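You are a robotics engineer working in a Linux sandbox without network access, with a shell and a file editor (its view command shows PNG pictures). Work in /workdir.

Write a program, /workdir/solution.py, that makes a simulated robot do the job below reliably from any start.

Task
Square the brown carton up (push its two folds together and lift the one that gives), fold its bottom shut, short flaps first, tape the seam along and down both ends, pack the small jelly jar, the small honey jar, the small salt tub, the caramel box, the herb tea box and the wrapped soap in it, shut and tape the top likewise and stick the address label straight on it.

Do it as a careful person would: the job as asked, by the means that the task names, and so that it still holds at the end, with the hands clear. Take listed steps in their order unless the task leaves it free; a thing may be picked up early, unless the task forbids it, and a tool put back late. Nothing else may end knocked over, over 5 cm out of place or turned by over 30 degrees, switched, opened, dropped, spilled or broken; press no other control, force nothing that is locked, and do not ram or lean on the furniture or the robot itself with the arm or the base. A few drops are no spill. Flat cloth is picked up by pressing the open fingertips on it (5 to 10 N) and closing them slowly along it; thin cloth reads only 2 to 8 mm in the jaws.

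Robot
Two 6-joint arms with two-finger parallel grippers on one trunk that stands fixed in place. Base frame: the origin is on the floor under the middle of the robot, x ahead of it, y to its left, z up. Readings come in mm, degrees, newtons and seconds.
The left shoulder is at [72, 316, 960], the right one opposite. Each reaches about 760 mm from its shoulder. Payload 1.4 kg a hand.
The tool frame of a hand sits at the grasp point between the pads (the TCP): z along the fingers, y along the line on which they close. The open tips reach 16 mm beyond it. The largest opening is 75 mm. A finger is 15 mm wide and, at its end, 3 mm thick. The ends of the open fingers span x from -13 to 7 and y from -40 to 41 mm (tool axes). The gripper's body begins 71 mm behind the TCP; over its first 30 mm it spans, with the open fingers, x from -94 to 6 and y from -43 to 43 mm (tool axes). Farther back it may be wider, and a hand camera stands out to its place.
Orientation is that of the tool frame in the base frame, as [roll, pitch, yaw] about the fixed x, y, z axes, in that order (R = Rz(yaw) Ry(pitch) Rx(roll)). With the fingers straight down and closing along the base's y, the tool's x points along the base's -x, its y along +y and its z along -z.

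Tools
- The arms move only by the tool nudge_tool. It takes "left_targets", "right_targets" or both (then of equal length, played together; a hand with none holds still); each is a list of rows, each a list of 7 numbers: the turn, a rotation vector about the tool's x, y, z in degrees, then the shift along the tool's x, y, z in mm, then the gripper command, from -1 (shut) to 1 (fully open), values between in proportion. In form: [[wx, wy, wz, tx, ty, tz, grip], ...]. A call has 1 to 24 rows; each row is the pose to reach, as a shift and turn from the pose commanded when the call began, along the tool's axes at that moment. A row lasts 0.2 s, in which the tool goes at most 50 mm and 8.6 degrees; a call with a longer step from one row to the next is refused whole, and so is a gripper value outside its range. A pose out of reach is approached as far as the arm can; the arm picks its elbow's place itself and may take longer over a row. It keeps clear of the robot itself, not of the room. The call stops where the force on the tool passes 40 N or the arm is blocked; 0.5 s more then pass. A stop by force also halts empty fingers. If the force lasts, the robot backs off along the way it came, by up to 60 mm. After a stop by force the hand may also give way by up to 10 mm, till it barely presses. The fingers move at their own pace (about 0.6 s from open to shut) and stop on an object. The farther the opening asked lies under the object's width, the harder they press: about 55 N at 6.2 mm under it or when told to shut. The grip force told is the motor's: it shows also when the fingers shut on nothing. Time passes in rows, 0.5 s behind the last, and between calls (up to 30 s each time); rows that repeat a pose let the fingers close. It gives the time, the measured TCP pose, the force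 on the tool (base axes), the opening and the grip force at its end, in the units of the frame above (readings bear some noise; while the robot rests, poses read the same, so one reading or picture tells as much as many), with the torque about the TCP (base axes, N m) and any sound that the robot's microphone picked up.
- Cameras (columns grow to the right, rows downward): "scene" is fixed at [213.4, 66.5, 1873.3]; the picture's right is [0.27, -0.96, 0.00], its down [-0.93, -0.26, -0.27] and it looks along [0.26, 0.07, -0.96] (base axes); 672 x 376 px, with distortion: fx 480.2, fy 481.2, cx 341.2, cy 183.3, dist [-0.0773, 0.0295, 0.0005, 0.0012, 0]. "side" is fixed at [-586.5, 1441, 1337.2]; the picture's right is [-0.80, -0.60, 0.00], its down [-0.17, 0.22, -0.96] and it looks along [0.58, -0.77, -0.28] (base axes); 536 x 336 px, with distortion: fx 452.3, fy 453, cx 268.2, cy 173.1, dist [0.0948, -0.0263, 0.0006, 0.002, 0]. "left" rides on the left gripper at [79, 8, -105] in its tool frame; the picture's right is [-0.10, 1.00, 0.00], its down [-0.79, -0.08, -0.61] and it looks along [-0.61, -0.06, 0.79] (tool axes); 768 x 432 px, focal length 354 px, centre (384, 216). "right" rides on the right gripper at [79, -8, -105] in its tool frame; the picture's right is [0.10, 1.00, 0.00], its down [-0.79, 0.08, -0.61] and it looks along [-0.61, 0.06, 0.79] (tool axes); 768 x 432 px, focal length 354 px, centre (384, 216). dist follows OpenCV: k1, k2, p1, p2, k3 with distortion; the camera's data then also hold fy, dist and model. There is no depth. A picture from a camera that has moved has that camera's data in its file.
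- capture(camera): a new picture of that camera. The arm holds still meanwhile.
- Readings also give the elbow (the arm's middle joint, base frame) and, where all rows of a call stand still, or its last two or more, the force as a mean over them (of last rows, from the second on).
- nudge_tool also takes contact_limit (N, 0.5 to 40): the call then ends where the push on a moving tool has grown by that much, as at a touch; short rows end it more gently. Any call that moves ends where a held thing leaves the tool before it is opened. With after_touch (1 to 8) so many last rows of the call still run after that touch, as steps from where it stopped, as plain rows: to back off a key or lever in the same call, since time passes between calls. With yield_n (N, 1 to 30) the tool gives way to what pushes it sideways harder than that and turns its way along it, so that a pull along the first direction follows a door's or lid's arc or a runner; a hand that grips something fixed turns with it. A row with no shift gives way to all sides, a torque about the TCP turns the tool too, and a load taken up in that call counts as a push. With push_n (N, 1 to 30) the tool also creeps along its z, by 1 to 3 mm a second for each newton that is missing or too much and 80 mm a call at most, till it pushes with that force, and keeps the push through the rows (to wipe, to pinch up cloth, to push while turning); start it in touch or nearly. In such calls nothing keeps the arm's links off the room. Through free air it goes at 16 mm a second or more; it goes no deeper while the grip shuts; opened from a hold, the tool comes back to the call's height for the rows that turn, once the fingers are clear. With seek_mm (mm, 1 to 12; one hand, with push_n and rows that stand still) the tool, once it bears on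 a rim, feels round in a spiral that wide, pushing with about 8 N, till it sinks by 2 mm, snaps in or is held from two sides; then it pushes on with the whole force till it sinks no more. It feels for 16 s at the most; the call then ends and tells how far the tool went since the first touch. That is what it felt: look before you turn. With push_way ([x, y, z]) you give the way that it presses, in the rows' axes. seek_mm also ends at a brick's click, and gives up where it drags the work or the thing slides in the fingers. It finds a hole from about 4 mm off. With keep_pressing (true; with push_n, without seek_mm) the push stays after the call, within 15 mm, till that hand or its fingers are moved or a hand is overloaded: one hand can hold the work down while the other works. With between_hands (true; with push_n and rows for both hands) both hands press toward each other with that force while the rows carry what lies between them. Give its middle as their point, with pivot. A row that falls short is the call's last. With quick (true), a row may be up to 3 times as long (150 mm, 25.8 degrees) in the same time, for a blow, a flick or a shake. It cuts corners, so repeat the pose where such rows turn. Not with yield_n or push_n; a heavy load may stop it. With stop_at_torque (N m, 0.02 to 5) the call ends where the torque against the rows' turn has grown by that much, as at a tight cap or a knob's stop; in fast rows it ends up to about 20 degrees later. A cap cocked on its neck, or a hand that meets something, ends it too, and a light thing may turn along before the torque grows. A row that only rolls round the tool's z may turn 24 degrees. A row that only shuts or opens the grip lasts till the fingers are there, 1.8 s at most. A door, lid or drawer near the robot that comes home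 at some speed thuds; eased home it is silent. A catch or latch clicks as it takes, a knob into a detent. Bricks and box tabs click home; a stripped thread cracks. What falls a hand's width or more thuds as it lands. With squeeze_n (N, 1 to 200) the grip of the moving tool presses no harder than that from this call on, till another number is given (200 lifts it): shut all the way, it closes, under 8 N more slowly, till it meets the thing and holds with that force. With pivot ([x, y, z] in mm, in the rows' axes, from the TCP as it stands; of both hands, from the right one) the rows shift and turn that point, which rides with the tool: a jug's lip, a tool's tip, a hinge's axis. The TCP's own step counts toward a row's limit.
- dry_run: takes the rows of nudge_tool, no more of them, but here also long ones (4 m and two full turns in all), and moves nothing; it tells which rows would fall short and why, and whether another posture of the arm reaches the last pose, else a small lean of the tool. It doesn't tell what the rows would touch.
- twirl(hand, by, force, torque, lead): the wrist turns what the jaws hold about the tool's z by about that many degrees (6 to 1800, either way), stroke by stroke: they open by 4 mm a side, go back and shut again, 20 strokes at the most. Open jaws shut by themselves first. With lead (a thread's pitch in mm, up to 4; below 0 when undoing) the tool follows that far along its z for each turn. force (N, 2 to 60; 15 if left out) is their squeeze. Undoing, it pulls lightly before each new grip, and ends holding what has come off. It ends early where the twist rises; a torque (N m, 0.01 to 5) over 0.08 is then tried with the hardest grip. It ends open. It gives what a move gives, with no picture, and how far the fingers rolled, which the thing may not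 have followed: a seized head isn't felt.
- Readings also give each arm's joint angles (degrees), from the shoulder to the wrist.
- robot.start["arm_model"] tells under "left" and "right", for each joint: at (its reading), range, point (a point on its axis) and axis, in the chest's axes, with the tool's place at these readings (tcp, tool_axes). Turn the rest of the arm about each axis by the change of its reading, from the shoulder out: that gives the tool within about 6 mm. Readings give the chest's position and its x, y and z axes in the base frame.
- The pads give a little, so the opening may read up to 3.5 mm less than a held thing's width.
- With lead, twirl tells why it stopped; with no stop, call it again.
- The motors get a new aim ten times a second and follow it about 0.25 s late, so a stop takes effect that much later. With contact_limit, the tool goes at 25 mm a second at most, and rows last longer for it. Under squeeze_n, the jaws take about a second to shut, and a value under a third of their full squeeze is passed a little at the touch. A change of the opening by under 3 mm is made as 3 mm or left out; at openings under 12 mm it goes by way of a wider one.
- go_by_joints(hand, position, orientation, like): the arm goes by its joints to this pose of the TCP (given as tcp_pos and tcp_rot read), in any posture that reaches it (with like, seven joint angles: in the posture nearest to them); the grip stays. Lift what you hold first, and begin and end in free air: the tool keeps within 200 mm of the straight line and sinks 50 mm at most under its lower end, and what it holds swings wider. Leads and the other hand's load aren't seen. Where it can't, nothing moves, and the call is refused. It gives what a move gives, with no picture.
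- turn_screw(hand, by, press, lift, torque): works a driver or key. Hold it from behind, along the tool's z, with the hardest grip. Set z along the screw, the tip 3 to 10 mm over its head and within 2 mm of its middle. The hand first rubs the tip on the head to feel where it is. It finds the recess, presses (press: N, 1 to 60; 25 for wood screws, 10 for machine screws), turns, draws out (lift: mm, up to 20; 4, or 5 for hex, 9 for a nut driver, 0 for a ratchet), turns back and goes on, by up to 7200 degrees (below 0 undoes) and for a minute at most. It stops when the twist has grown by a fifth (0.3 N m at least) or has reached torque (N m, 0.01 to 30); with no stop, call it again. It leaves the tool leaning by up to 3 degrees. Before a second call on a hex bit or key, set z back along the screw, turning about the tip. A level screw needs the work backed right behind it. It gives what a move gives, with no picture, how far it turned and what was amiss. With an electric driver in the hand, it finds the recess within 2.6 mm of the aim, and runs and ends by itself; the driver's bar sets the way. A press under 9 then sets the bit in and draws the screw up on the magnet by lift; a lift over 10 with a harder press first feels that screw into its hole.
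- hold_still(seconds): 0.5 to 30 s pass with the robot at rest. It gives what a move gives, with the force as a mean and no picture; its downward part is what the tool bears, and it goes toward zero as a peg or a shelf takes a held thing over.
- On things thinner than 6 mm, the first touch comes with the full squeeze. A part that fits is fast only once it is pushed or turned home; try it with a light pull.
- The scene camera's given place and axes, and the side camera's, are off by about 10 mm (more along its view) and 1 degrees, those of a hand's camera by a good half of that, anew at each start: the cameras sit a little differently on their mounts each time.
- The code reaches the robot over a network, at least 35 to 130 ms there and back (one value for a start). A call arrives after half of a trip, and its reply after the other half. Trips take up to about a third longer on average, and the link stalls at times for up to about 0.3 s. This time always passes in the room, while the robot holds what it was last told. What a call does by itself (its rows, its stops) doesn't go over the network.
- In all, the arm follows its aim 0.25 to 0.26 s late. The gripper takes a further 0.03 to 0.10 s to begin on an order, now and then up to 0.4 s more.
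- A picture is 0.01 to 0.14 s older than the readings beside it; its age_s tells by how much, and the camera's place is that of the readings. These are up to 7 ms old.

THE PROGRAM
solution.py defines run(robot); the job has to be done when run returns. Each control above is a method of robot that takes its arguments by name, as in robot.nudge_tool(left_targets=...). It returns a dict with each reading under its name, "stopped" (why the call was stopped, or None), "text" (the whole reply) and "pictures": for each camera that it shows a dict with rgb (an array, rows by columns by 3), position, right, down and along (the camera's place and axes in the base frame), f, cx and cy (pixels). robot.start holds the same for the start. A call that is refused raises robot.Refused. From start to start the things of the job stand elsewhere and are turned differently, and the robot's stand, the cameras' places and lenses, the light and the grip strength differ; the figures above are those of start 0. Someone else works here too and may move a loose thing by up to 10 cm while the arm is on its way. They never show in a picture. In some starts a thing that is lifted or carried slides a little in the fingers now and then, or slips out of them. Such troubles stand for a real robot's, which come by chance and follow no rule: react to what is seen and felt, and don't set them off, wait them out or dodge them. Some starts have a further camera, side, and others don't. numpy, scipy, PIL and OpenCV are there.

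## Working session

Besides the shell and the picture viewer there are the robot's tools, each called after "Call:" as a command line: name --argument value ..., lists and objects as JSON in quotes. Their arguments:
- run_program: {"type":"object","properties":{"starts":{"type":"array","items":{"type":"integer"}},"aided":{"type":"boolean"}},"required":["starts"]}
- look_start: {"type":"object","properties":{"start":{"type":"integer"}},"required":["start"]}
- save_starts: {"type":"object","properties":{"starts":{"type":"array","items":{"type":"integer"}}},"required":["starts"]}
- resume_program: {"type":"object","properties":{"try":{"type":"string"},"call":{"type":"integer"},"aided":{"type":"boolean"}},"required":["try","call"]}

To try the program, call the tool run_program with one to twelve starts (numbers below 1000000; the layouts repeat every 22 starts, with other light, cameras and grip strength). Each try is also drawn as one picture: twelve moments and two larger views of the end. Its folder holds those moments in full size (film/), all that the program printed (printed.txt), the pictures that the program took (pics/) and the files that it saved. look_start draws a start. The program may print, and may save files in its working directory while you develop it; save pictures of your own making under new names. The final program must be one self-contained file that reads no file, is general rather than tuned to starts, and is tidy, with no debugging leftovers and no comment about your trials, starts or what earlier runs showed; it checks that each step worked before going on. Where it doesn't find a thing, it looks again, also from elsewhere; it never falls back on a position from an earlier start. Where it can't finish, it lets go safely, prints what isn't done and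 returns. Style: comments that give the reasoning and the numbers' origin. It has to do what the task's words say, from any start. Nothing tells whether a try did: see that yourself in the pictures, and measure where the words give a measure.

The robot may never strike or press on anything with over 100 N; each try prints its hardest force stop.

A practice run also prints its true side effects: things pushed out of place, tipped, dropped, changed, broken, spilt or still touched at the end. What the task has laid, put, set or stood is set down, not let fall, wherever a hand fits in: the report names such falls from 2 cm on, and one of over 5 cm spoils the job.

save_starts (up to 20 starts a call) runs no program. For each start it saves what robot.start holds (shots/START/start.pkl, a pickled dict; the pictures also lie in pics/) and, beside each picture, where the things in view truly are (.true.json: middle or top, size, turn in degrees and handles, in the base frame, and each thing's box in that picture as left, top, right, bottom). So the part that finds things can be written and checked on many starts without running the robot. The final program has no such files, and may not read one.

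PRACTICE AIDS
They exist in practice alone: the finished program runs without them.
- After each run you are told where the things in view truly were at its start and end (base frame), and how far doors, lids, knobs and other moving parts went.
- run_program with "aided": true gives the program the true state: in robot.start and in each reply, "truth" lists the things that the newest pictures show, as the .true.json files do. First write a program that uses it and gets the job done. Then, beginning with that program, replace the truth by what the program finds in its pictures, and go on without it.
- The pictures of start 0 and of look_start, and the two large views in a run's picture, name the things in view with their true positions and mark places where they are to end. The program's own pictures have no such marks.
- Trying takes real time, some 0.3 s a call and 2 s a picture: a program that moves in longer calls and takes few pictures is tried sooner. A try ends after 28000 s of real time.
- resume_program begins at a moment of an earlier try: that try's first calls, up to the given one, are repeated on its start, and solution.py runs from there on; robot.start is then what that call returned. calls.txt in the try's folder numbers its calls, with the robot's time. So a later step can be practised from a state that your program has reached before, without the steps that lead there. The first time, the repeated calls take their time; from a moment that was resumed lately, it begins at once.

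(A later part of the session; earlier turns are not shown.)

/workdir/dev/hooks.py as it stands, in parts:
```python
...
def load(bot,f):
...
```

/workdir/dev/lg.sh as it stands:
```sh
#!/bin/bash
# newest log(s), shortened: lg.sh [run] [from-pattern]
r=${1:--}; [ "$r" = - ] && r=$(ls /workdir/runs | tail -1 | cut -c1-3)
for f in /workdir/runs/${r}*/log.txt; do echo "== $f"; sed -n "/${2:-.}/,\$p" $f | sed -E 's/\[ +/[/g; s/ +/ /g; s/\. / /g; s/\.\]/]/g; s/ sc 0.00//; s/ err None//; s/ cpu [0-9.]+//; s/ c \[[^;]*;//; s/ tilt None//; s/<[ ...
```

```bash
cd /workdir; ls runs/069_start1 | head -30; grep -nE "^(269|270|271|279|298)\b" runs/069_start1/calls.txt | cut -c1-600
```

```text
calls.txt
ck_end.key
ck_end.pkl
ck_putgun.key
ck_putgun.pkl
ck_tape.key
ck_tape.pkl
film
film.png
log.txt
pics
pics.pkl
printed.txt
solution.py
269:269 369.3 s nudge_tool
270:270 370.1 s nudge_tool
271:271 370.9 s nudge_tool
279:279 379.3 s nudge_tool
298:298 400.7 s nudge_tool
```

```bash
cd /workdir
python3 - <<'E'
import pickle
n,c,l,r,T=pickle.load(open('runs/069_start1/ck_end.key','rb'))
for k,t in T.items():
    if 'carton' in k or 'tape' in k or 'label' in k or 'flap' in k: print(k,{a:b for a,b in t.items() if a not in('name','box')})
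E
dev/lg.sh 069 | head -75
```

```text
brown carton {'centre': [491.0, 24.0, 846.0], 'size': [220.0, 101.0, 4.0], 'yaw': 16.0, 'tilt': 90, 'foot_top_z': [796.0, 897.0]}
brown carton inside {'top': [470.0, 97.0, 891.0], 'size': [208.0, 138.0], 'yaw': 16.0}
address label {'centre': [659.0, 353.0, 795.0], 'size': [76.0, 114.0, 0.0], 'yaw': -99.0, 'tilt': 0, 'foot_top_z': [794.0, 796.0]}
brown carton right bottom flap {'centre': [543.0, 120.0, 893.0], 'handles': [[520.0, 90.0, 893.0]], 'moves': 'turns', 'axis': [0.23, -0.97, 0.0], 'pivot': [580.0, 129.0, 893.0], 'now': 90.0, 'shut_open': [90.0, 0.0]}
brown carton back bottom flap {'centre': [465.0, 136.0, 897.0], 'handles': [[507.0, 117.0, 897.0]], 'moves': 'turns', 'axis': [0.96, 0.28, 0.0], 'pivot': [454.0, 173.0, 897.0], 'now': 90.3, 'shut_open': [90.0, 0.0]}
brown carton back wall {'centre': [454.0, 173.0, 846.0], 'moves': 'turns', 'axis': [0.0, 0.0, 1.0], 'pivot': [561.0, 201.0, 846.0], 'now': 92.5, 'shut_open': [90.0, 0.0]}
brown carton right wall {'centre': [571.0, -83.0, 846.0], 'moves': 'turns', 'axis': [0.0, 0.0, 1.0], 'pivot': [530.0, -146.0, 846.0], 'now': 87.5, 'shut_open': [90.0, 0.0]}
brown carton back top flap {'centre': [455.0, 172.0, 758.0], 'handles': [[455.0, 171.0, 728.0]], 'moves': 'turns', 'axis': [-0.96, -0.28, 0.0], 'pivot': [454.0, 173.0, 796.0], 'now': 1.8, 'shut_open': [90.0, 0.0]}
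red tape gun {'centre': [608.0, -419.0, 749.0], 'size': [307.0, 125.0, 58.0], 'yaw': 49.0, 'tilt': 0, 'foot_top_z': [720.0, 778.0], 'handles': [[561.0, -502.0, 749.0]]}
brown carton front bottom flap {'centre': [480.0, 60.0, 897.0], 'handles': [[438.0, 79.0, 897.0]], 'moves': 'turns', 'axis': [-0.96, -0.28, 0.0], 'pivot': [491.0, 24.0, 897.0], 'now': 90.2, 'shut_open': [90.0, 0.0]}
brown carton right top flap {'centre': [567.0, -81.0, 762.0], 'handles': [[567.0, -81.0, 732.0]], 'moves': 'turns', 'axis': [0.49, 0.87, 0.0], 'pivot': [567.0, -81.0, 800.0], 'now': -0.0, 'shut_open': [90.0, 0.0]}
label feeder {'centre': [685.0, 349.0, 757.0], 'size': [120.0, 118.0, 75.0], 'yaw': -99.0, 'tilt': 0, 'foot_top_z': [720.0, 795.0]}
brown carton left bottom flap {'centre': [402.0, 77.0, 893.0], 'handles': [[425.0, 107.0, 893.0]], 'moves': 'turns', 'axis': [-0.23, 0.97, 0.0], 'pivot': [365.0, 68.0, 893.0], 'now': 90.0, 'shut_open': [90.0, 0.0]}
brown carton left wall {'centre': [365.0, 68.0, 846.0], 'moves': 'turns', 'axis': [0.0, 0.0, 1.0], 'pivot': [349.0, 141.0, 846.0], 'now': 87.5, 'shut_open': [90.0, 0.0]}
brown carton left top flap {'centre': [365.0, 68.0, 762.0], 'handles': [[365.0, 68.0, 732.0]], 'moves': 'turns', 'axis': [0.23, -0.97, 0.0], 'pivot': [365.0, 68.0, 800.0], 'now': 0.3, 'shut_open': [90.0, 0.0]}
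brown carton front top flap {'centre': [433.0, -93.0, 758.0], 'handles': [[434.0, -92.0, 728.0]], 'moves': 'turns', 'axis': [0.87, -0.49, 0.0], 'pivot': [433.0, -94.0, 796.0], 'now': 1.9, 'shut_open': [90.0, 0.0]}
== /workdir/runs/069_start1/log.txt
restored /workdir/runs/068_start1/ck_tape.key
CKPT tape call 215 t 295
#216 t297 go | l [423 3 969] e[0 0 0] f[0.7 -0.1 -0.7] g75
#217 t300 hold_shut | l [420 9 903] e[-4 5 5] f[2.4 -2.2 -25.7] g44
 TRUE cin [470, -26, 891] yaw -29.0; bb=89 fb=90 lb=90 rb=90 bw=93 lw=87
#220 t311 go | r [571 -49 1102] e[0 4 -6] f[-1.3 -1 1.7] g22
#221 t313 tape | r [659 -102 1025] e[0 -1 1] f[-0.6 -0.3 0.3] g22
 r 222 [130 -2 -70] e [-4 -2 -12] p [-0 0 -0]
 r 223 [134 3 -58] e [0 3 0] p [0 -1 2]
 r 224 [122 0 -55] e [1 0 3] p [-0 -1 2]
 r 225 [122 0 -55] e [1 0 3] p [-0 -1 2]
 r 226 [124 1 -50] e [-2 1 8] p [-3 -1 1]
 ! 227 heard: rip
 r 227 [124 -2 -54] e [-2 -2 4] p [-8 0 -1]
 r 228 [123 -2 -54] e [-3 -2 -13] p [-8 1 -2]
 ! 229 heard: rip
 r 229 [123 -1 -27] e [-3 -1 -4] p [-8 0 1]
 r 230 [123 1 -7] e [-3 1 -1] p [-8 -0 1]
 r 231 [126 5 1] e [0 5 7] p [-1 -0 2]
 r 232 [137 2 4] e [2 2 10] p [0 -1 1]
 roller [140 2 4] f [0 -0 -0] gun ('true', [142.0, 1.0, 1.0], 92) [470, -28, 891] yaw -29.0; bb=90 fb=90 lb=90 rb=90 
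 r 234 [131 -3 7] e [-1 -3 -11] p [0 0 -1]
 r 235 [116 2 25] e [2 2 3] p [-0 -1 1]
 r 236 [98 -0 19] e [-1 -0 -1] p [-0 -1 1]
 r 237 [99 -0 18] e [0 -0 -2] p [-0 -1 1]
 ! 238 heard: rip
 r 238 [104 5 13] e [5 5 6] p [-0 -1 -0]
 r 239 [102 2 13] e [3 2 6] p [-1 -2 -0]
 r 240 [97 -7 15] e [-2 -7 3] p [-1 -2 -4]
 r 241 [97 -5 18] e [-2 -5 6] p [-1 -1 -11]
 r 242 [92 0 18] e [13 0 6] p [-0 0 -11]
 ! 243 heard: rip
 r 243 [66 3 17] e [6 3 5] p [-1 -0 -11]
 r 244 [47 2 13] e [-13 2 1] p [-2 -1 -0]
 r 245 [39 -11 14] e [-21 -11 -7] p [-1 -1 -0]
 roller [39 -11 14] f [0 -1 0] gun ('true', [38.0, -11.0, 12.0], 88) [470, -28, 891] yaw -29.0; bb=90 fb=90 lb=90 rb=90 
#247 t341 lift | l [423 5 942] e[0 2 -7] f[-1.5 0.8 4.2] g44
#248 t344 go | l [244 331 974] e[0 1 -1] f[-0.3 -0.6 0 ] g44
 r 249 [64 -2 13] e [2 -2 -7] p [0 0 -1]
 r 250 [64 -3 15] e [2 -3 -5] p [-0 -1 0]
 r 251 [67 5 12] e [5 5 5] p [-0 -0 -1]
 ! 252 heard: rip
 r 252 [66 2 13] e [4 2 6] p [-1 -2 -0]
 r 253 [61 -1 17] e [-1 -1 5] p [-1 -2 -6]
 r 254 [63 1 20] e [1 1 8] p [-1 -2 -15]
 r 255 [53 -2 20] e [7 -2 8] p [-1 -2 -15]
 ! 256 heard: rip
 r 256 [35 -2 21] e [4 -2 9] p [-2 -2 -15]
 r 257 [16 -1 21] e [1 -1 9] p [-2 -2 -15]
 ! 258 heard: rip
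 r 258 [2 -0 21] e [2 -0 9] p [-2 -2 -15]
 ! 259 heard: rip
 r 259 [-21 1 21] e [-4 1 9] p [-2 -2 -15]
 ! 260 heard: rip
 r 260 [-30 -0 19] e [3 -0 7] p [-2 -2 -15]
 r 261 [-49 -2 16] e [1 -2 4] p [-2 -2 -15]
 ! 262 heard: rip
 r 262 [-66 -3 15] e [1 -3 3] p [-2 -2 -15]
 ! 263 heard: rip
 r 263 [-80 -3 14] e [4 -3 2] p [-2 -1 -15]
 ! 264 heard: rip
 r 264 [-101 2 13] e [-1 2 1] p [-2 -0 -15]
 r 265 [-102 1 10] e [-2 1 -2] p [-2 -1 -0]
 r 266 [-106 -2 12] e [-6 -2 -9] p [-2 -1 0]
 roller [-106 -2 12] f [-2 -1 2] gun ('true', [-105.0, 2.0, 11.0], 89) [469, -27, 891] yaw -29.0; bb=90 fb=90 lb=90 lt=0 b
#268 t367 go | l [486 14 935] e[2 -2 1] f[-0.1 -0.8 -0.2] g0
 ! 269 left hand : row 7 (row 7: the arm would meet the other arm; short by 26.0 mm and 5.0 degrees)
#269 t369 brace | l [477 19 894] e[0 0 0] f[0 0 0] g0
 ! 270 right hand : row 1 (row 1: the arm would meet the other arm; short by 16.0 mm and 2.0 degrees)
 r 270 [-110 -1 12] e [-0 -0 -0] p [0 0 0]
 ! 271 right hand : row 1 (row 1: the arm would meet the other arm; short by 23.0 mm and 3.0 degrees)
 r 271 [-115 0 13] e [-0 -0 -0] p [0 0 0]
 roller [-115 0 13] f [0 0 -0] gun ('true', [-112.0, 4.0, 14.0], 89) [469, -27, 891] yaw -29.0; bb=90 fb=90 lb=90 rb=90 
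 r 273 [-139 2 -5] e [-5 2 4] p [0 0 0]
```

```bash
cd /workdir; cat src/a_geom.py; cat dev/off.py
```

```text
import cv2
import numpy as np
from scipy.spatial.transform import Rotation

# =====================================================================================
# Geometry. Lengths are in mm, angles in degrees, forces in N, all in the base frame.
# =====================================================================================
X, Y, Z = np.eye(3)
LEVEL = np.array([1.0, 1.0, 0.0])
TABLE = 720.0  # height of the packing table


class Failed(Exception):
    """A step could not be done or did not take."""


def V(*a):
    return np.array(a, float)


def norm(v):
    return np.linalg.norm(v, axis=-1)


def unit(v):
    return np.asarray(v, float) / norm(v)[..., None]


def cosd(a):
    return np.cos(np.radians(a))


def sind(a):
    return np.sin(np.radians(a))


def wrap(a, period=360):
    return (a + period / 2) % period - period / 2


def heading(v):
    return np.degrees(np.arctan2(v[..., 1], v[..., 0]))


def toward(az):
    return np.stack([cosd(az), sind(az), 0 * np.asarray(az, float)], -1)


def rv(x):
    return Rotation.from_rotvec(np.radians(x)).as_matrix()


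def rot(axis, deg):
    return rv(unit(axis) * deg)


def rotvec(R):
    return np.degrees(Rotation.from_matrix(R).as_rotvec())


def frame(z, y):
    """Tool axes with the fingers along z, closing as nearly along y as can be."""
    z = unit(z)
    y = unit(y - z * (y @ z))
    return np.c_[np.cross(y, z), y, z]


def tool(fwd=0, side=0, spin=0, yaw=0):
    """Fingers down, spun about themselves, then tips leant left, then ahead, then all yawed."""
    return rot(Z, yaw) @ rot(Y, -fwd) @ rot(X, side) @ rot(Z, spin) @ frame(-Z, Y)


def leaning(tilt, az, camera):
    """Fingers `tilt` off the vertical with their tips toward heading az, the camera toward the other heading."""
    z = toward(az) * sind(tilt) - Z * cosd(tilt)
    return frame(z, np.cross(z, toward(camera) + Z * (toward(camera) @ z) / cosd(tilt)))


def block(middle, half, axes=np.eye(3)):
    return np.asarray(middle, float), np.asarray(half, float), axes


def block_distance(points, box):
    d = abs((points - box[0]) @ box[2]) - box[1]
    return norm(np.maximum(d, 0)) + np.minimum(d.max(-1), 0)


def distance(points, blocks):
    return np.min([block_distance(points, box) for box in blocks], 0)


def corners(box):
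    signs = np.array([(i, j, k) for i in (-1, 1) for j in (-1, 1) for k in (-1, 1)])
    return box[0] + (signs * box[1]) @ box[2].T


def drum(middle, radius, z0, z1):
    ring = toward(np.arange(0, 360, 18)) * radius + middle * LEVEL
    return np.r_[ring + Z * z0, ring + Z * z1]


# =====================================================================================
# The arms. Link lengths and joint ranges are those of robot.start["arm_model"].
# `side` is -1 for the left arm and +1 for the right one, which is its mirror image.
# =====================================================================================
SHOULDER, UPPER, FORE, WRIST, FORE_BEND = 20.0, 264.0, 252.2, 74.0, 13.77
TCP = V(44, 0, 166.3)  # from the wrist's centre, in tool axes
Q_LO, Q_HI = V(-148, -88, 2, -88, 2, -118), V(173, 118, 175, 88, 178, 118)
TIP = V(-3, 0, 16)  # the end of the shut fingers


def base(side):
    return V(60, -300 * side, 960)


def forward(side, q):
    """TCP, tool axes and the skeleton for joint angles q[..., 6]."""
    u = toward(side * q[..., 0])
    n = np.cross(Z, u)

    def ray(elevation):
        return cosd(elevation)[..., None] * u + sind(elevation)[..., None] * Z

    e = 90 - q[..., 1]
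    S = base(side) + SHOULDER * u
    E = S + UPPER * ray(e)
    P = E + FORE * ray(e - q[..., 2] + FORE_BEND)
    d = ray(e - q[..., 2] - q[..., 3])
    W = P + WRIST * d
    x5 = np.cross(n, d)
    a5, a6 = side * (q[..., 4:5] - 90), side * q[..., 5:6]
    y5, z = n * cosd(a5) + d * sind(a5), d * cosd(a5) - n * sind(a5)
    R = np.stack([x5 * cosd(a6) + y5 * sind(a6), y5 * cosd(a6) - x5 * sind(a6), z], -1)
    return W + R @ TCP, R, (S, E, P, W, n, x5)


def inverse(side, p, R):
    """Joint angles (elbow up) and their margin to the nearest limit, below 0 if out of reach."""
    def dot(a, b):
        return (a * b).sum(-1)

    w = p - R @ TCP - base(side)
    az = heading(w)
    u = toward(az)
    n, z = np.cross(Z, u), R[..., 2]
    e = np.degrees(np.arctan2(z[..., 2], dot(z, u)))
    e = np.where(e > 90, e - 360, e)
    d = cosd(e)[..., None] * u + sind(e)[..., None] * Z
    x5 = np.cross(n, d)
    a5 = np.degrees(np.arctan2(-dot(n, z), dot(d, z)))
    a6 = np.degrees(np.arctan2(-dot(x5, R[..., 1]), dot(x5, R[..., 0])))
    r, h = dot(w, u) - SHOULDER - WRIST * cosd(e), w[..., 2] - WRIST * sind(e)
    span = np.hypot(r, h)
    bend = np.degrees(np.arccos(np.clip((span ** 2 - UPPER ** 2 - FORE ** 2) / (2 * UPPER * FORE), -1, 1)))
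    e1 = np.degrees(np.arctan2(h, r) + np.arctan2(FORE * sind(bend), UPPER + FORE * cosd(bend)))
    q = np.stack([side * az, 90 - e1, bend + FORE_BEND, wrap(e1 - bend - FORE_BEND - e),
                  90 + side * a5, side * a6], -1)
    # A nearly straight elbow may flip over, so the last 20 degrees count as out of reach.
    elbow = bend - 20 - np.maximum(0, span - UPPER - FORE)
    return q, np.minimum(np.minimum(q - Q_LO, Q_HI - q).min(-1), elbow)


def joint_axes(side, q):
    p, R, (S, E, P, W, n, x5) = forward(side, q)
    return np.array([side * Z, n, n, n, side * x5, side * R[:, 2]]), np.array([base(side), S, E, P, W, W]), p, R


def lever(side, q, point):
    """Joint torques (N m) per newton at a point given in tool axes: 6 x 3."""
    axes, origins, p, R = joint_axes(side, q)
    return np.cross(axes, (p + R @ point - origins) / 1000)


def own_weight(side, q):
    """Joint torques from the links' weight. The masses are rough: only the pattern matters."""
    axes, o, _, R = joint_axes(side, q)
    torque = np.zeros(6)
    for kg, middle, k in ((1.2, (o[1] + o[2]) / 2, 2), (1.0, (o[2] + o[3]) / 2, 3),
                          (0.5, (o[3] + o[4]) / 2, 4), (0.8, o[4] + R @ V(10, 0, 60), 6)):
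        torque[:k] += np.cross(axes[:k], (middle - o[:k]) / 1000) @ (-9.81 * kg * Z)
    return torque


FINGER_ENDS = [0, 1, 2, 9, 10, 11]  # the balls of hand_balls that are meant to touch things
HAND_BALLS = 24


def hand_balls(side, gap):
    """Balls (x, y, z, radius) that cover the fingers, their flared roots, the body and the camera."""
    g, balls = gap / 2, []
    for k in (1, -1):
        balls += [(-3, k * (g + 2), 10, 5), (-5, k * (g + 4), -3, 8), (-8, k * (g + 7), -20, 12),
                  (-25, k * (g + 8), -35, 13), (-8, k * (g + 12), -47, 15), (-42, k * (g + 12), -54, 15),
                  (-76, k * (g + 12), -56, 15), (-14, k * 25, -72, 20), (-74, k * 25, -72, 20)]
    balls += [(-44, 0, -100, 32), (-44, 0, -135, 32), (-44, 0, -166, 34),
              (82, -8 * side, -108, 20), (10, 0, -135, 8), (45, 0, -128, 8)]
    return np.array(balls, float)


def arm_balls(side, q, gap, held=None):
    """Middles and radii of balls that cover the hand, the links and what the hand holds."""
    p, R, (S, E, P, W, _, x5) = forward(side, q)
    own = hand_balls(side, gap) if held is None else np.r_[hand_balls(side, gap), held]
    links = [W - 70 * x5, (W + P) / 2 - 30 * x5] + [P + (E - P) * t for t in (0, .2, .4, .6, .8, 1)] \
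        + [E + (S - E) * t for t in (.2, .4, .6)]
    middles = np.concatenate([p[..., None, :] + np.einsum('...ij,kj->...ki', R, own[:, :3]),
                              np.stack(links, -2)], -2)
    return middles, np.r_[own[:, 3], 40, 38, 38, 36, 36, 36, 42, 52, 42, 36, 36]


"""offline harness"""
import glob,pickle,sys,os,time,json
exec('\n'.join(open(f).read() for f in sorted(glob.glob('/workdir/src/*.py'))+['/workdir/dev/hooks.py']))
sys.path.insert(0,'/workdir'); from mont import mont
class Fake: pass
def blank():
    r=Fake(); r.start=pickle.load(open('/workdir/shots/17/start.pkl','rb')); return Bot(r)
def folder(run,s): return f'/workdir/runs/{int(run):03d}_start{s}'
def state(run,s,ck):
    b=blank(); load(b,f'{folder(run,s)}/ck_{ck}.pkl'); return b
def pictures(run,s,pick=lambda L:True,raw=False,b=None):
    """views as the program had them; raw: without calibration"""
    d=folder(run,s); b=b or blank(); views=[]; T={}
    Ls=pickle.load(open(d+'/pics.pkl','rb')); files=sorted(glob.glob(d+'/pics/*.png'))[-len(Ls):]
    for L,file in zip(Ls,files):
        assert L['cam'] in file
        if not pick(L): continue
        b.reading=L['r']
        for a in b.arms:
            a.__dict__.update({k:v for k,v in L['arms'][a.name].items() if k!='error'})
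            if not raw: a.error[:]=L['arms'][a.name]['error']; a.recalibrate()
        if not raw: b.scene_error[:]=L['scene_error']
        v=View(dict(L['pic'],rgb=cv2.imread(file)[:,:,::-1].copy()),b,getattr(b,L['cam'],None)); v.L=L; views.append(v)
        T.update({t['name']:t for t in L['r'].get('truth',[])})
    return b,views,T
def draw(v,things,others=()):
    im=np.clip(v.rgb*120,0,255).astype(np.uint8)[:,:,::-1].copy(); im[v.hidden>0]=im[v.hidden>0]//2+V(60,0,0).astype(np.uint8)
    for t in things:
        if t.x is None: continue
        rows,h=outline(v,t,others)
        if len(rows):
            o,d=find_edges(v.map(t.colour),h,rows,3)
            for r,o,d in zip(rows,o,d): cv2.circle(im,tuple(np.rint(r[3:5]).astype(int).tolist()),1,(0,255,0) if d>.2 and abs(o)<2 else (0,0,255),-1)
    return im[::-1,::-1].copy() if v.arm else im
class Sim:
    """ideal stand-in: arms go where told; for catching bugs and clearances"""
    def __init__(s,b): s.b=b; s.t=0
    def reading(s):
        r=dict(s.b.reading); r.update(clock=s.t,stopped=None,text='')
        for a in s.b.arms:
            p,R,_=forward(a.side,a.goal); r[a.name+'_tcp_pos']=p; r[a.name+'_tcp_rot']=Rotation.from_matrix(R).as_euler('xyz',degrees=True)
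            g=(a.grip+1)*37.5; r[a.name+'_finger_gap']=g if g>1 else s.width(a)
        return r
    def width(s,a):
        p,R=a.aim
        if a.held is not None and len(a.held)==1: return s.w
        if a.side==1 and (a.held is not None or norm(s.b.gun.p-p)<70): return 23
        for t in s.b.items:
            if norm(t.p+Z*45-p)<35: s.w=width_in(t,R)-1; return s.w
        return 3 if DEV.get('flap',1) else 0
    def nudge_tool(s,**k): s.t+=.5+.2*len(k.get('left_targets') or k['right_targets']); return s.reading()
    def hold_still(s,seconds): s.t+=seconds; return s.reading()
def dry(b,*fs,verbose=0):
    global follow,st,gt,LOG
    b.robot=Sim(b); b.reading=b.robot.reading(); st=gt=lambda *a:None
    def follow(bot,t,*c):
        if isinstance(t,Sheet) and DEV.get('dragged'): t.x=bot.flat_place.copy()
        return 0
    out=[]; mins={}
    def play(self,plans,**kw):
        n=max(map(len,plans.values())); Q={a:np.array([r[0] for r in pl+pl[-1:]*(n-len(pl))]) for a,pl in plans.items()}
        for a,pl in plans.items():
            q=Q[a]; M=np.minimum(q-Q_LO,Q_HI-q); M[:,2]=np.minimum(M[:,2],q[:,2]-FORE_BEND-20); m=M.min(); j=M.min(0).argmin()+1
            mid,rad=a.balls(q,(pl[-1][1]+1)*37.5); o=self.other(a); om,orad=o.balls(Q.get(o,o.goal[None]))
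            D={'table':mid[...,2]-TABLE,'mount':block_distance(mid,self.room[0]),'fence':block_distance(mid,self.room[1]),'arm':(norm(mid[:,:,None]-om[:,None])-orad).min(-1)}
            for t in self.things:
                if t is self.carton and not DEV.get('carton') or t is self.gun and norm(t.p-a.aim[0])<190 or isinstance(t,Item) and norm(t.p-a.aim[0])<170 and abs(a.aim[1][2,1])<.05 and (a.grip>-1 or a.held is not None): continue
                D[t.name[:5]]=distance(mid,t.blocks())
            c=(99,'')
            for k,d in D.items():
                d=d-rad; d[:,FINGER_ENDS]=99
                if k=='table' and a.held is not None: d[:,HAND_BALLS:HAND_BALLS+len(a.held)]=99
                c=min(c,(d.min(),f'{k}{d.min(0).argmin()}'))
            who=_who(); k=who.split('<')[-1] if who.startswith(('go<','lift<')) else who.split('<')[0]; k=k+a.name[0].upper()
            e=mins.get(k,((99,0),(99,''))); mins[k]=min(e[0],(m,j)),min(e[1],c)
            if who.startswith('drag') and len(pl)>15: DEV['dragged']=1
        return _p(self,plans,**kw)
    Bot.play=play; LOG=print if verbose else (lambda *a:None); DEV['dragged']=0
    try:
        for f in fs: f(b)
    except Failed as e: print('FAILED',e)
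    print(f't{b.robot.t:.0f}',' '.join(f'{k}:'+f'J{j}={m:.0f} '*int(m<4)+f'{w}={c:.0f}'*int(c<3) for k,((m,j),(c,w)) in mins.items() if m<4 or c<3))
```

```bash
cd /workdir; sed -n 1,175p src/c_see.py; grep -n "^def " src/c_see.py
```

```text
# =====================================================================================
# Seeing. Things are unions of convex parts, and their outlines are fitted to colour edges.
# The same fit, with the arms' errors set free, calibrates the arms and the cameras.
# =====================================================================================
FULL = 190  # colour classes are kept as bytes, with room for a third more than a full match


class View:
    """One picture, scaled so that the grey table reads (1, 1, 1), and its camera's place."""

    def __init__(self, picture, bot, arm=None):
        self.K = np.array([[picture['f'], 0, picture['cx']],
                           [0, picture.get('fy', picture['f']), picture['cy']], [0, 0, 1.0]])
        raw = np.asarray(picture['rgb'], np.uint8)
        if picture.get('dist') is not None:
            raw = cv2.undistort(raw, self.K, np.asarray(picture['dist'], float))
        self.raw, self.arm, self.maps = raw, arm, {}
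        u, _, vt = np.linalg.svd(np.c_[picture['right'], picture['down'], picture['along']])
        self.told = np.asarray(picture['position'], float), u @ vt
        self.postures = [(a, a.joints(), a.gap) for a in bot.arms]
        if arm:
            q = arm.joints()
            self.q, self.gap, self.torque = q - PLAY * arm.lag / STICTION, arm.gap, arm.torque(q, arm.push)
            p, R, _ = forward(arm.side, q)
            self.mount = R.T @ (self.told[0] - p), R.T @ self.told[1]
        self.error = arm.error if arm else bot.scene_error
        self.place()
        self.grey = self.table_grey(bot.greys.setdefault(arm.name if arm else 'scene', []))

    @property
    def rgb(self):
        return cv2.GaussianBlur(self.raw.astype(np.float32), (0, 0), 0.7) / self.grey

    def pose(self, error):
        if not self.arm:
            return self.told[0] + error[:3], rv(error[3:]) @ self.told[1]
        p, R, _ = forward(self.arm.side, self.q + error[OFFSET] + error[FLEX] * self.torque)
        T, shift = self.arm.foot(error)
        return T @ (p + R @ (self.mount[0] + error[CAM_SHIFT])) + shift, T @ R @ rv(error[CAM_TURN]) @ self.mount[1]

    def place(self):
        """Takes up the present calibration, and marks what the robot itself hides."""
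        self.eye, self.axes = self.pose(self.error)
        self.hidden = np.where(self.raw.max(-1) == 0, 1, 0).astype(np.uint8)
        for arm, q, gap in self.postures:
            middles, radii = arm.balls(q, gap)
            skip = HAND_BALLS if arm is self.arm else 0
            for pixel, depth, r in zip(*self.project(middles[skip:]), radii[skip:]):
                if depth > 1.5 * r and abs(pixel).max() < 3000:
                    cv2.circle(self.hidden, tuple(map(int, pixel)), int(self.K[0, 0] * (r + 10) / depth), 1, -1)
        if self.arm:
            g = self.gap / 2
            finger = [(7, g - 2, 19), (7, g + 5, 19), (-12, g - 2, 17), (-26, g - 2, -20), (-92, g - 2, -50),
                      (8, g + 32, -50), (8, g + 32, -72), (8, g - 2, -72)]
            slides = [(x, y, z) for x in (8, -94) for y in (-g - 30, g + 30) for z in (-60, -72)]
            for part in (V(*finger), V(*finger) * V(1, -1, 1), V(*slides)):
                Q = (part - self.mount[0] - self.error[CAM_SHIFT]) @ self.mount[1] @ self.K.T
                fill(self.hidden, Q[:, :2] / Q[:, 2:])

    def project(self, points):
        Q = (points - self.eye) @ self.axes @ self.K.T
        return Q[..., :2] / np.maximum(Q[..., 2:], 1), Q[..., 2]

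    def ray(self, pixels):
        return np.c_[pixels, np.ones(len(pixels))] @ np.linalg.inv(self.K).T @ self.axes.T

    def sample(self, image, points):
        """The picture's values at these points, and which of the points are in sight."""
        pixels, depth = self.project(points)
        height, width = self.hidden.shape
        u, v = np.rint(np.clip(pixels, -1, 2000)).astype(int).T
        u, v = u.T, v.T
        seen = (depth > 30) & (u >= 0) & (v >= 0) & (u < width) & (v < height)
        u, v = u * seen, v * seen
        return image[v, u], seen & (self.hidden[v, u] == 0)

    def table_grey(self, known):
        """The table's colour. A camera keeps its cast, so a picture with little table in it takes that of the others."""
        rgb, seen = self.sample(self.raw, grid(np.arange(330, 760, 8), np.arange(-540, 640, 8), [TABLE]))
        rgb = rgb[seen] + 1.0
        dull = rgb[(np.ptp(rgb, axis=1) < 0.22 * rgb.max(1)) & (rgb.max(1) > 50)]
        if len(dull) > 100:
            known.append(np.median(dull, 0))
        return np.float32(known[-1] if len(dull) > 100 else np.median(known or self.raw.reshape(-1, 3), 0))

    def map(self, colour):
        """How well each pixel fits a colour class, from 0 to FULL."""
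        if colour not in self.maps:
            r, g, b = np.moveaxis(self.rgb, -1, 0)
            total = r + g + b + 0.3  # the constant keeps the grain of dark pixels out
            self.maps[colour] = (FULL * colour((r - b) / total, (2 * g - r - b) / total, total / 3.3)).astype(np.uint8)
        return self.maps[colour]


def sightings(views, colour, points):
    """The sum of a colour class over the views that show each point, and their number."""
    samples = [view.sample(view.map(colour), points) for view in views]
    return sum(value * seen / FULL for value, seen in samples), sum(seen for _, seen in samples)


def fill(image, pixels):
    hull = cv2.convexHull(np.clip(pixels * 4, -30000, 30000).astype(np.int32))
    cv2.fillConvexPoly(image, hull, 1, shift=2)


def ramp(x, zero, one):
    return np.clip((x - zero) / (one - zero), 0, 1)


class Thing:
    """Something to be seen: x holds its pose, `spread` how far a fit may expect to move each entry."""
    spread = V(25, 25, 15)
    reaches, enough = (12, 8, 5, 3), (0.45, 15)  # for a fit: the search widths, and the least support and points
    yaws, turns = (0,), (0,)  # the headings that a search tries, and those that the fits after it add

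    def __init__(self, name, colour, x=None):
        self.name, self.colour, self.x = name, colour, x
        self.support = 0.0  # the share of its visible outline that the last fit found
        self.found = 0  # the number of outline points that it found

    @property
    def p(self):
        return V(self.x[0], self.x[1], TABLE)

    def parts(self, x):
        raise NotImplementedError

    def bulk(self):
        """The parts that can hide other things."""
        return self.parts(self.x)

    def confirm(self, views, others, pose):
        """Fits the outline from this pose on, and tells whether enough of it was there."""
        self.x = pose if self.x is None else np.r_[pose, self.x[3:]]
        fit(views, [self], others, self.reaches)
        return self.support > self.enough[0] and self.found > self.enough[1]


def outline(view, thing, others):
    """Points every 5 px on the thing's outline: the corners they lie between, pixels, normals."""
    shape = view.hidden.shape
    own, hidden = np.zeros(shape, np.uint8), view.hidden.copy()
    for other in others:
        if other is not thing and other.x is not None:
            for part in other.bulk():
                pixels, depth = view.project(part)
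                if depth.min() > 20:
                    fill(hidden, pixels + 3 * unit(pixels - pixels.mean(0)))
    rows, first = [], 0
    for part in thing.parts(thing.x):
        pixels, depth = view.project(part)
        if depth.min() > 20:
            fill(own, pixels)
            hull = cv2.convexHull(pixels.astype(np.float32), returnPoints=False)[:, 0]
            for i, j in zip(hull, np.roll(hull, -1)):
                edge = pixels[j] - pixels[i]
                count = min(int(norm(edge) / 5 + 0.6), 200)
                if count:
                    t = (np.arange(count) + 0.5) / count
                    normal = unit(V(edge[1], -edge[0]))
                    # Even steps in the picture are uneven along the edge itself.
                    rows.append(np.c_[np.full((count, 2), (first + i, first + j)),
                                      t * depth[i] / (t * depth[i] + (1 - t) * depth[j]),
                                      pixels[i] + t[:, None] * edge, np.tile(normal, (count, 1))])
        first += len(part)
    rows = np.concatenate(rows) if rows else np.zeros((0, 7))
    rows = rows[(rows[:, 3:5] > 6).all(1) & (rows[:, 3:5] < V(*shape[::-1]) - 7).all(1)]
    u, v = np.rint(rows[:, 3:5] + 2.5 * rows[:, 5:]).astype(int).T
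    return rows[(own[v, u] == 0) & (hidden[v, u] == 0)], hidden


def find_edges(image, hidden, rows, reach):
    """For each outline point, how far out along its normal the colour steps down, and how much."""
    half = max(2.0, reach / 3)
    steps = np.arange(-reach - half, reach + half + 0.01, half / 4)
95:def sightings(views, colour, points):
101:def fill(image, pixels):
106:def ramp(x, zero, one):
139:def outline(view, thing, others):
172:def find_edges(image, hidden, rows, reach):
193:def fit(views, things, others=(), reaches=(12, 8, 5, 3, 3), calibrate=False, spread=None):
253:def search(views, probes, xs, ys, yaws, taken=()):
278:def grid(xs, ys, zs):
282:def find_mount(arm, views):
```

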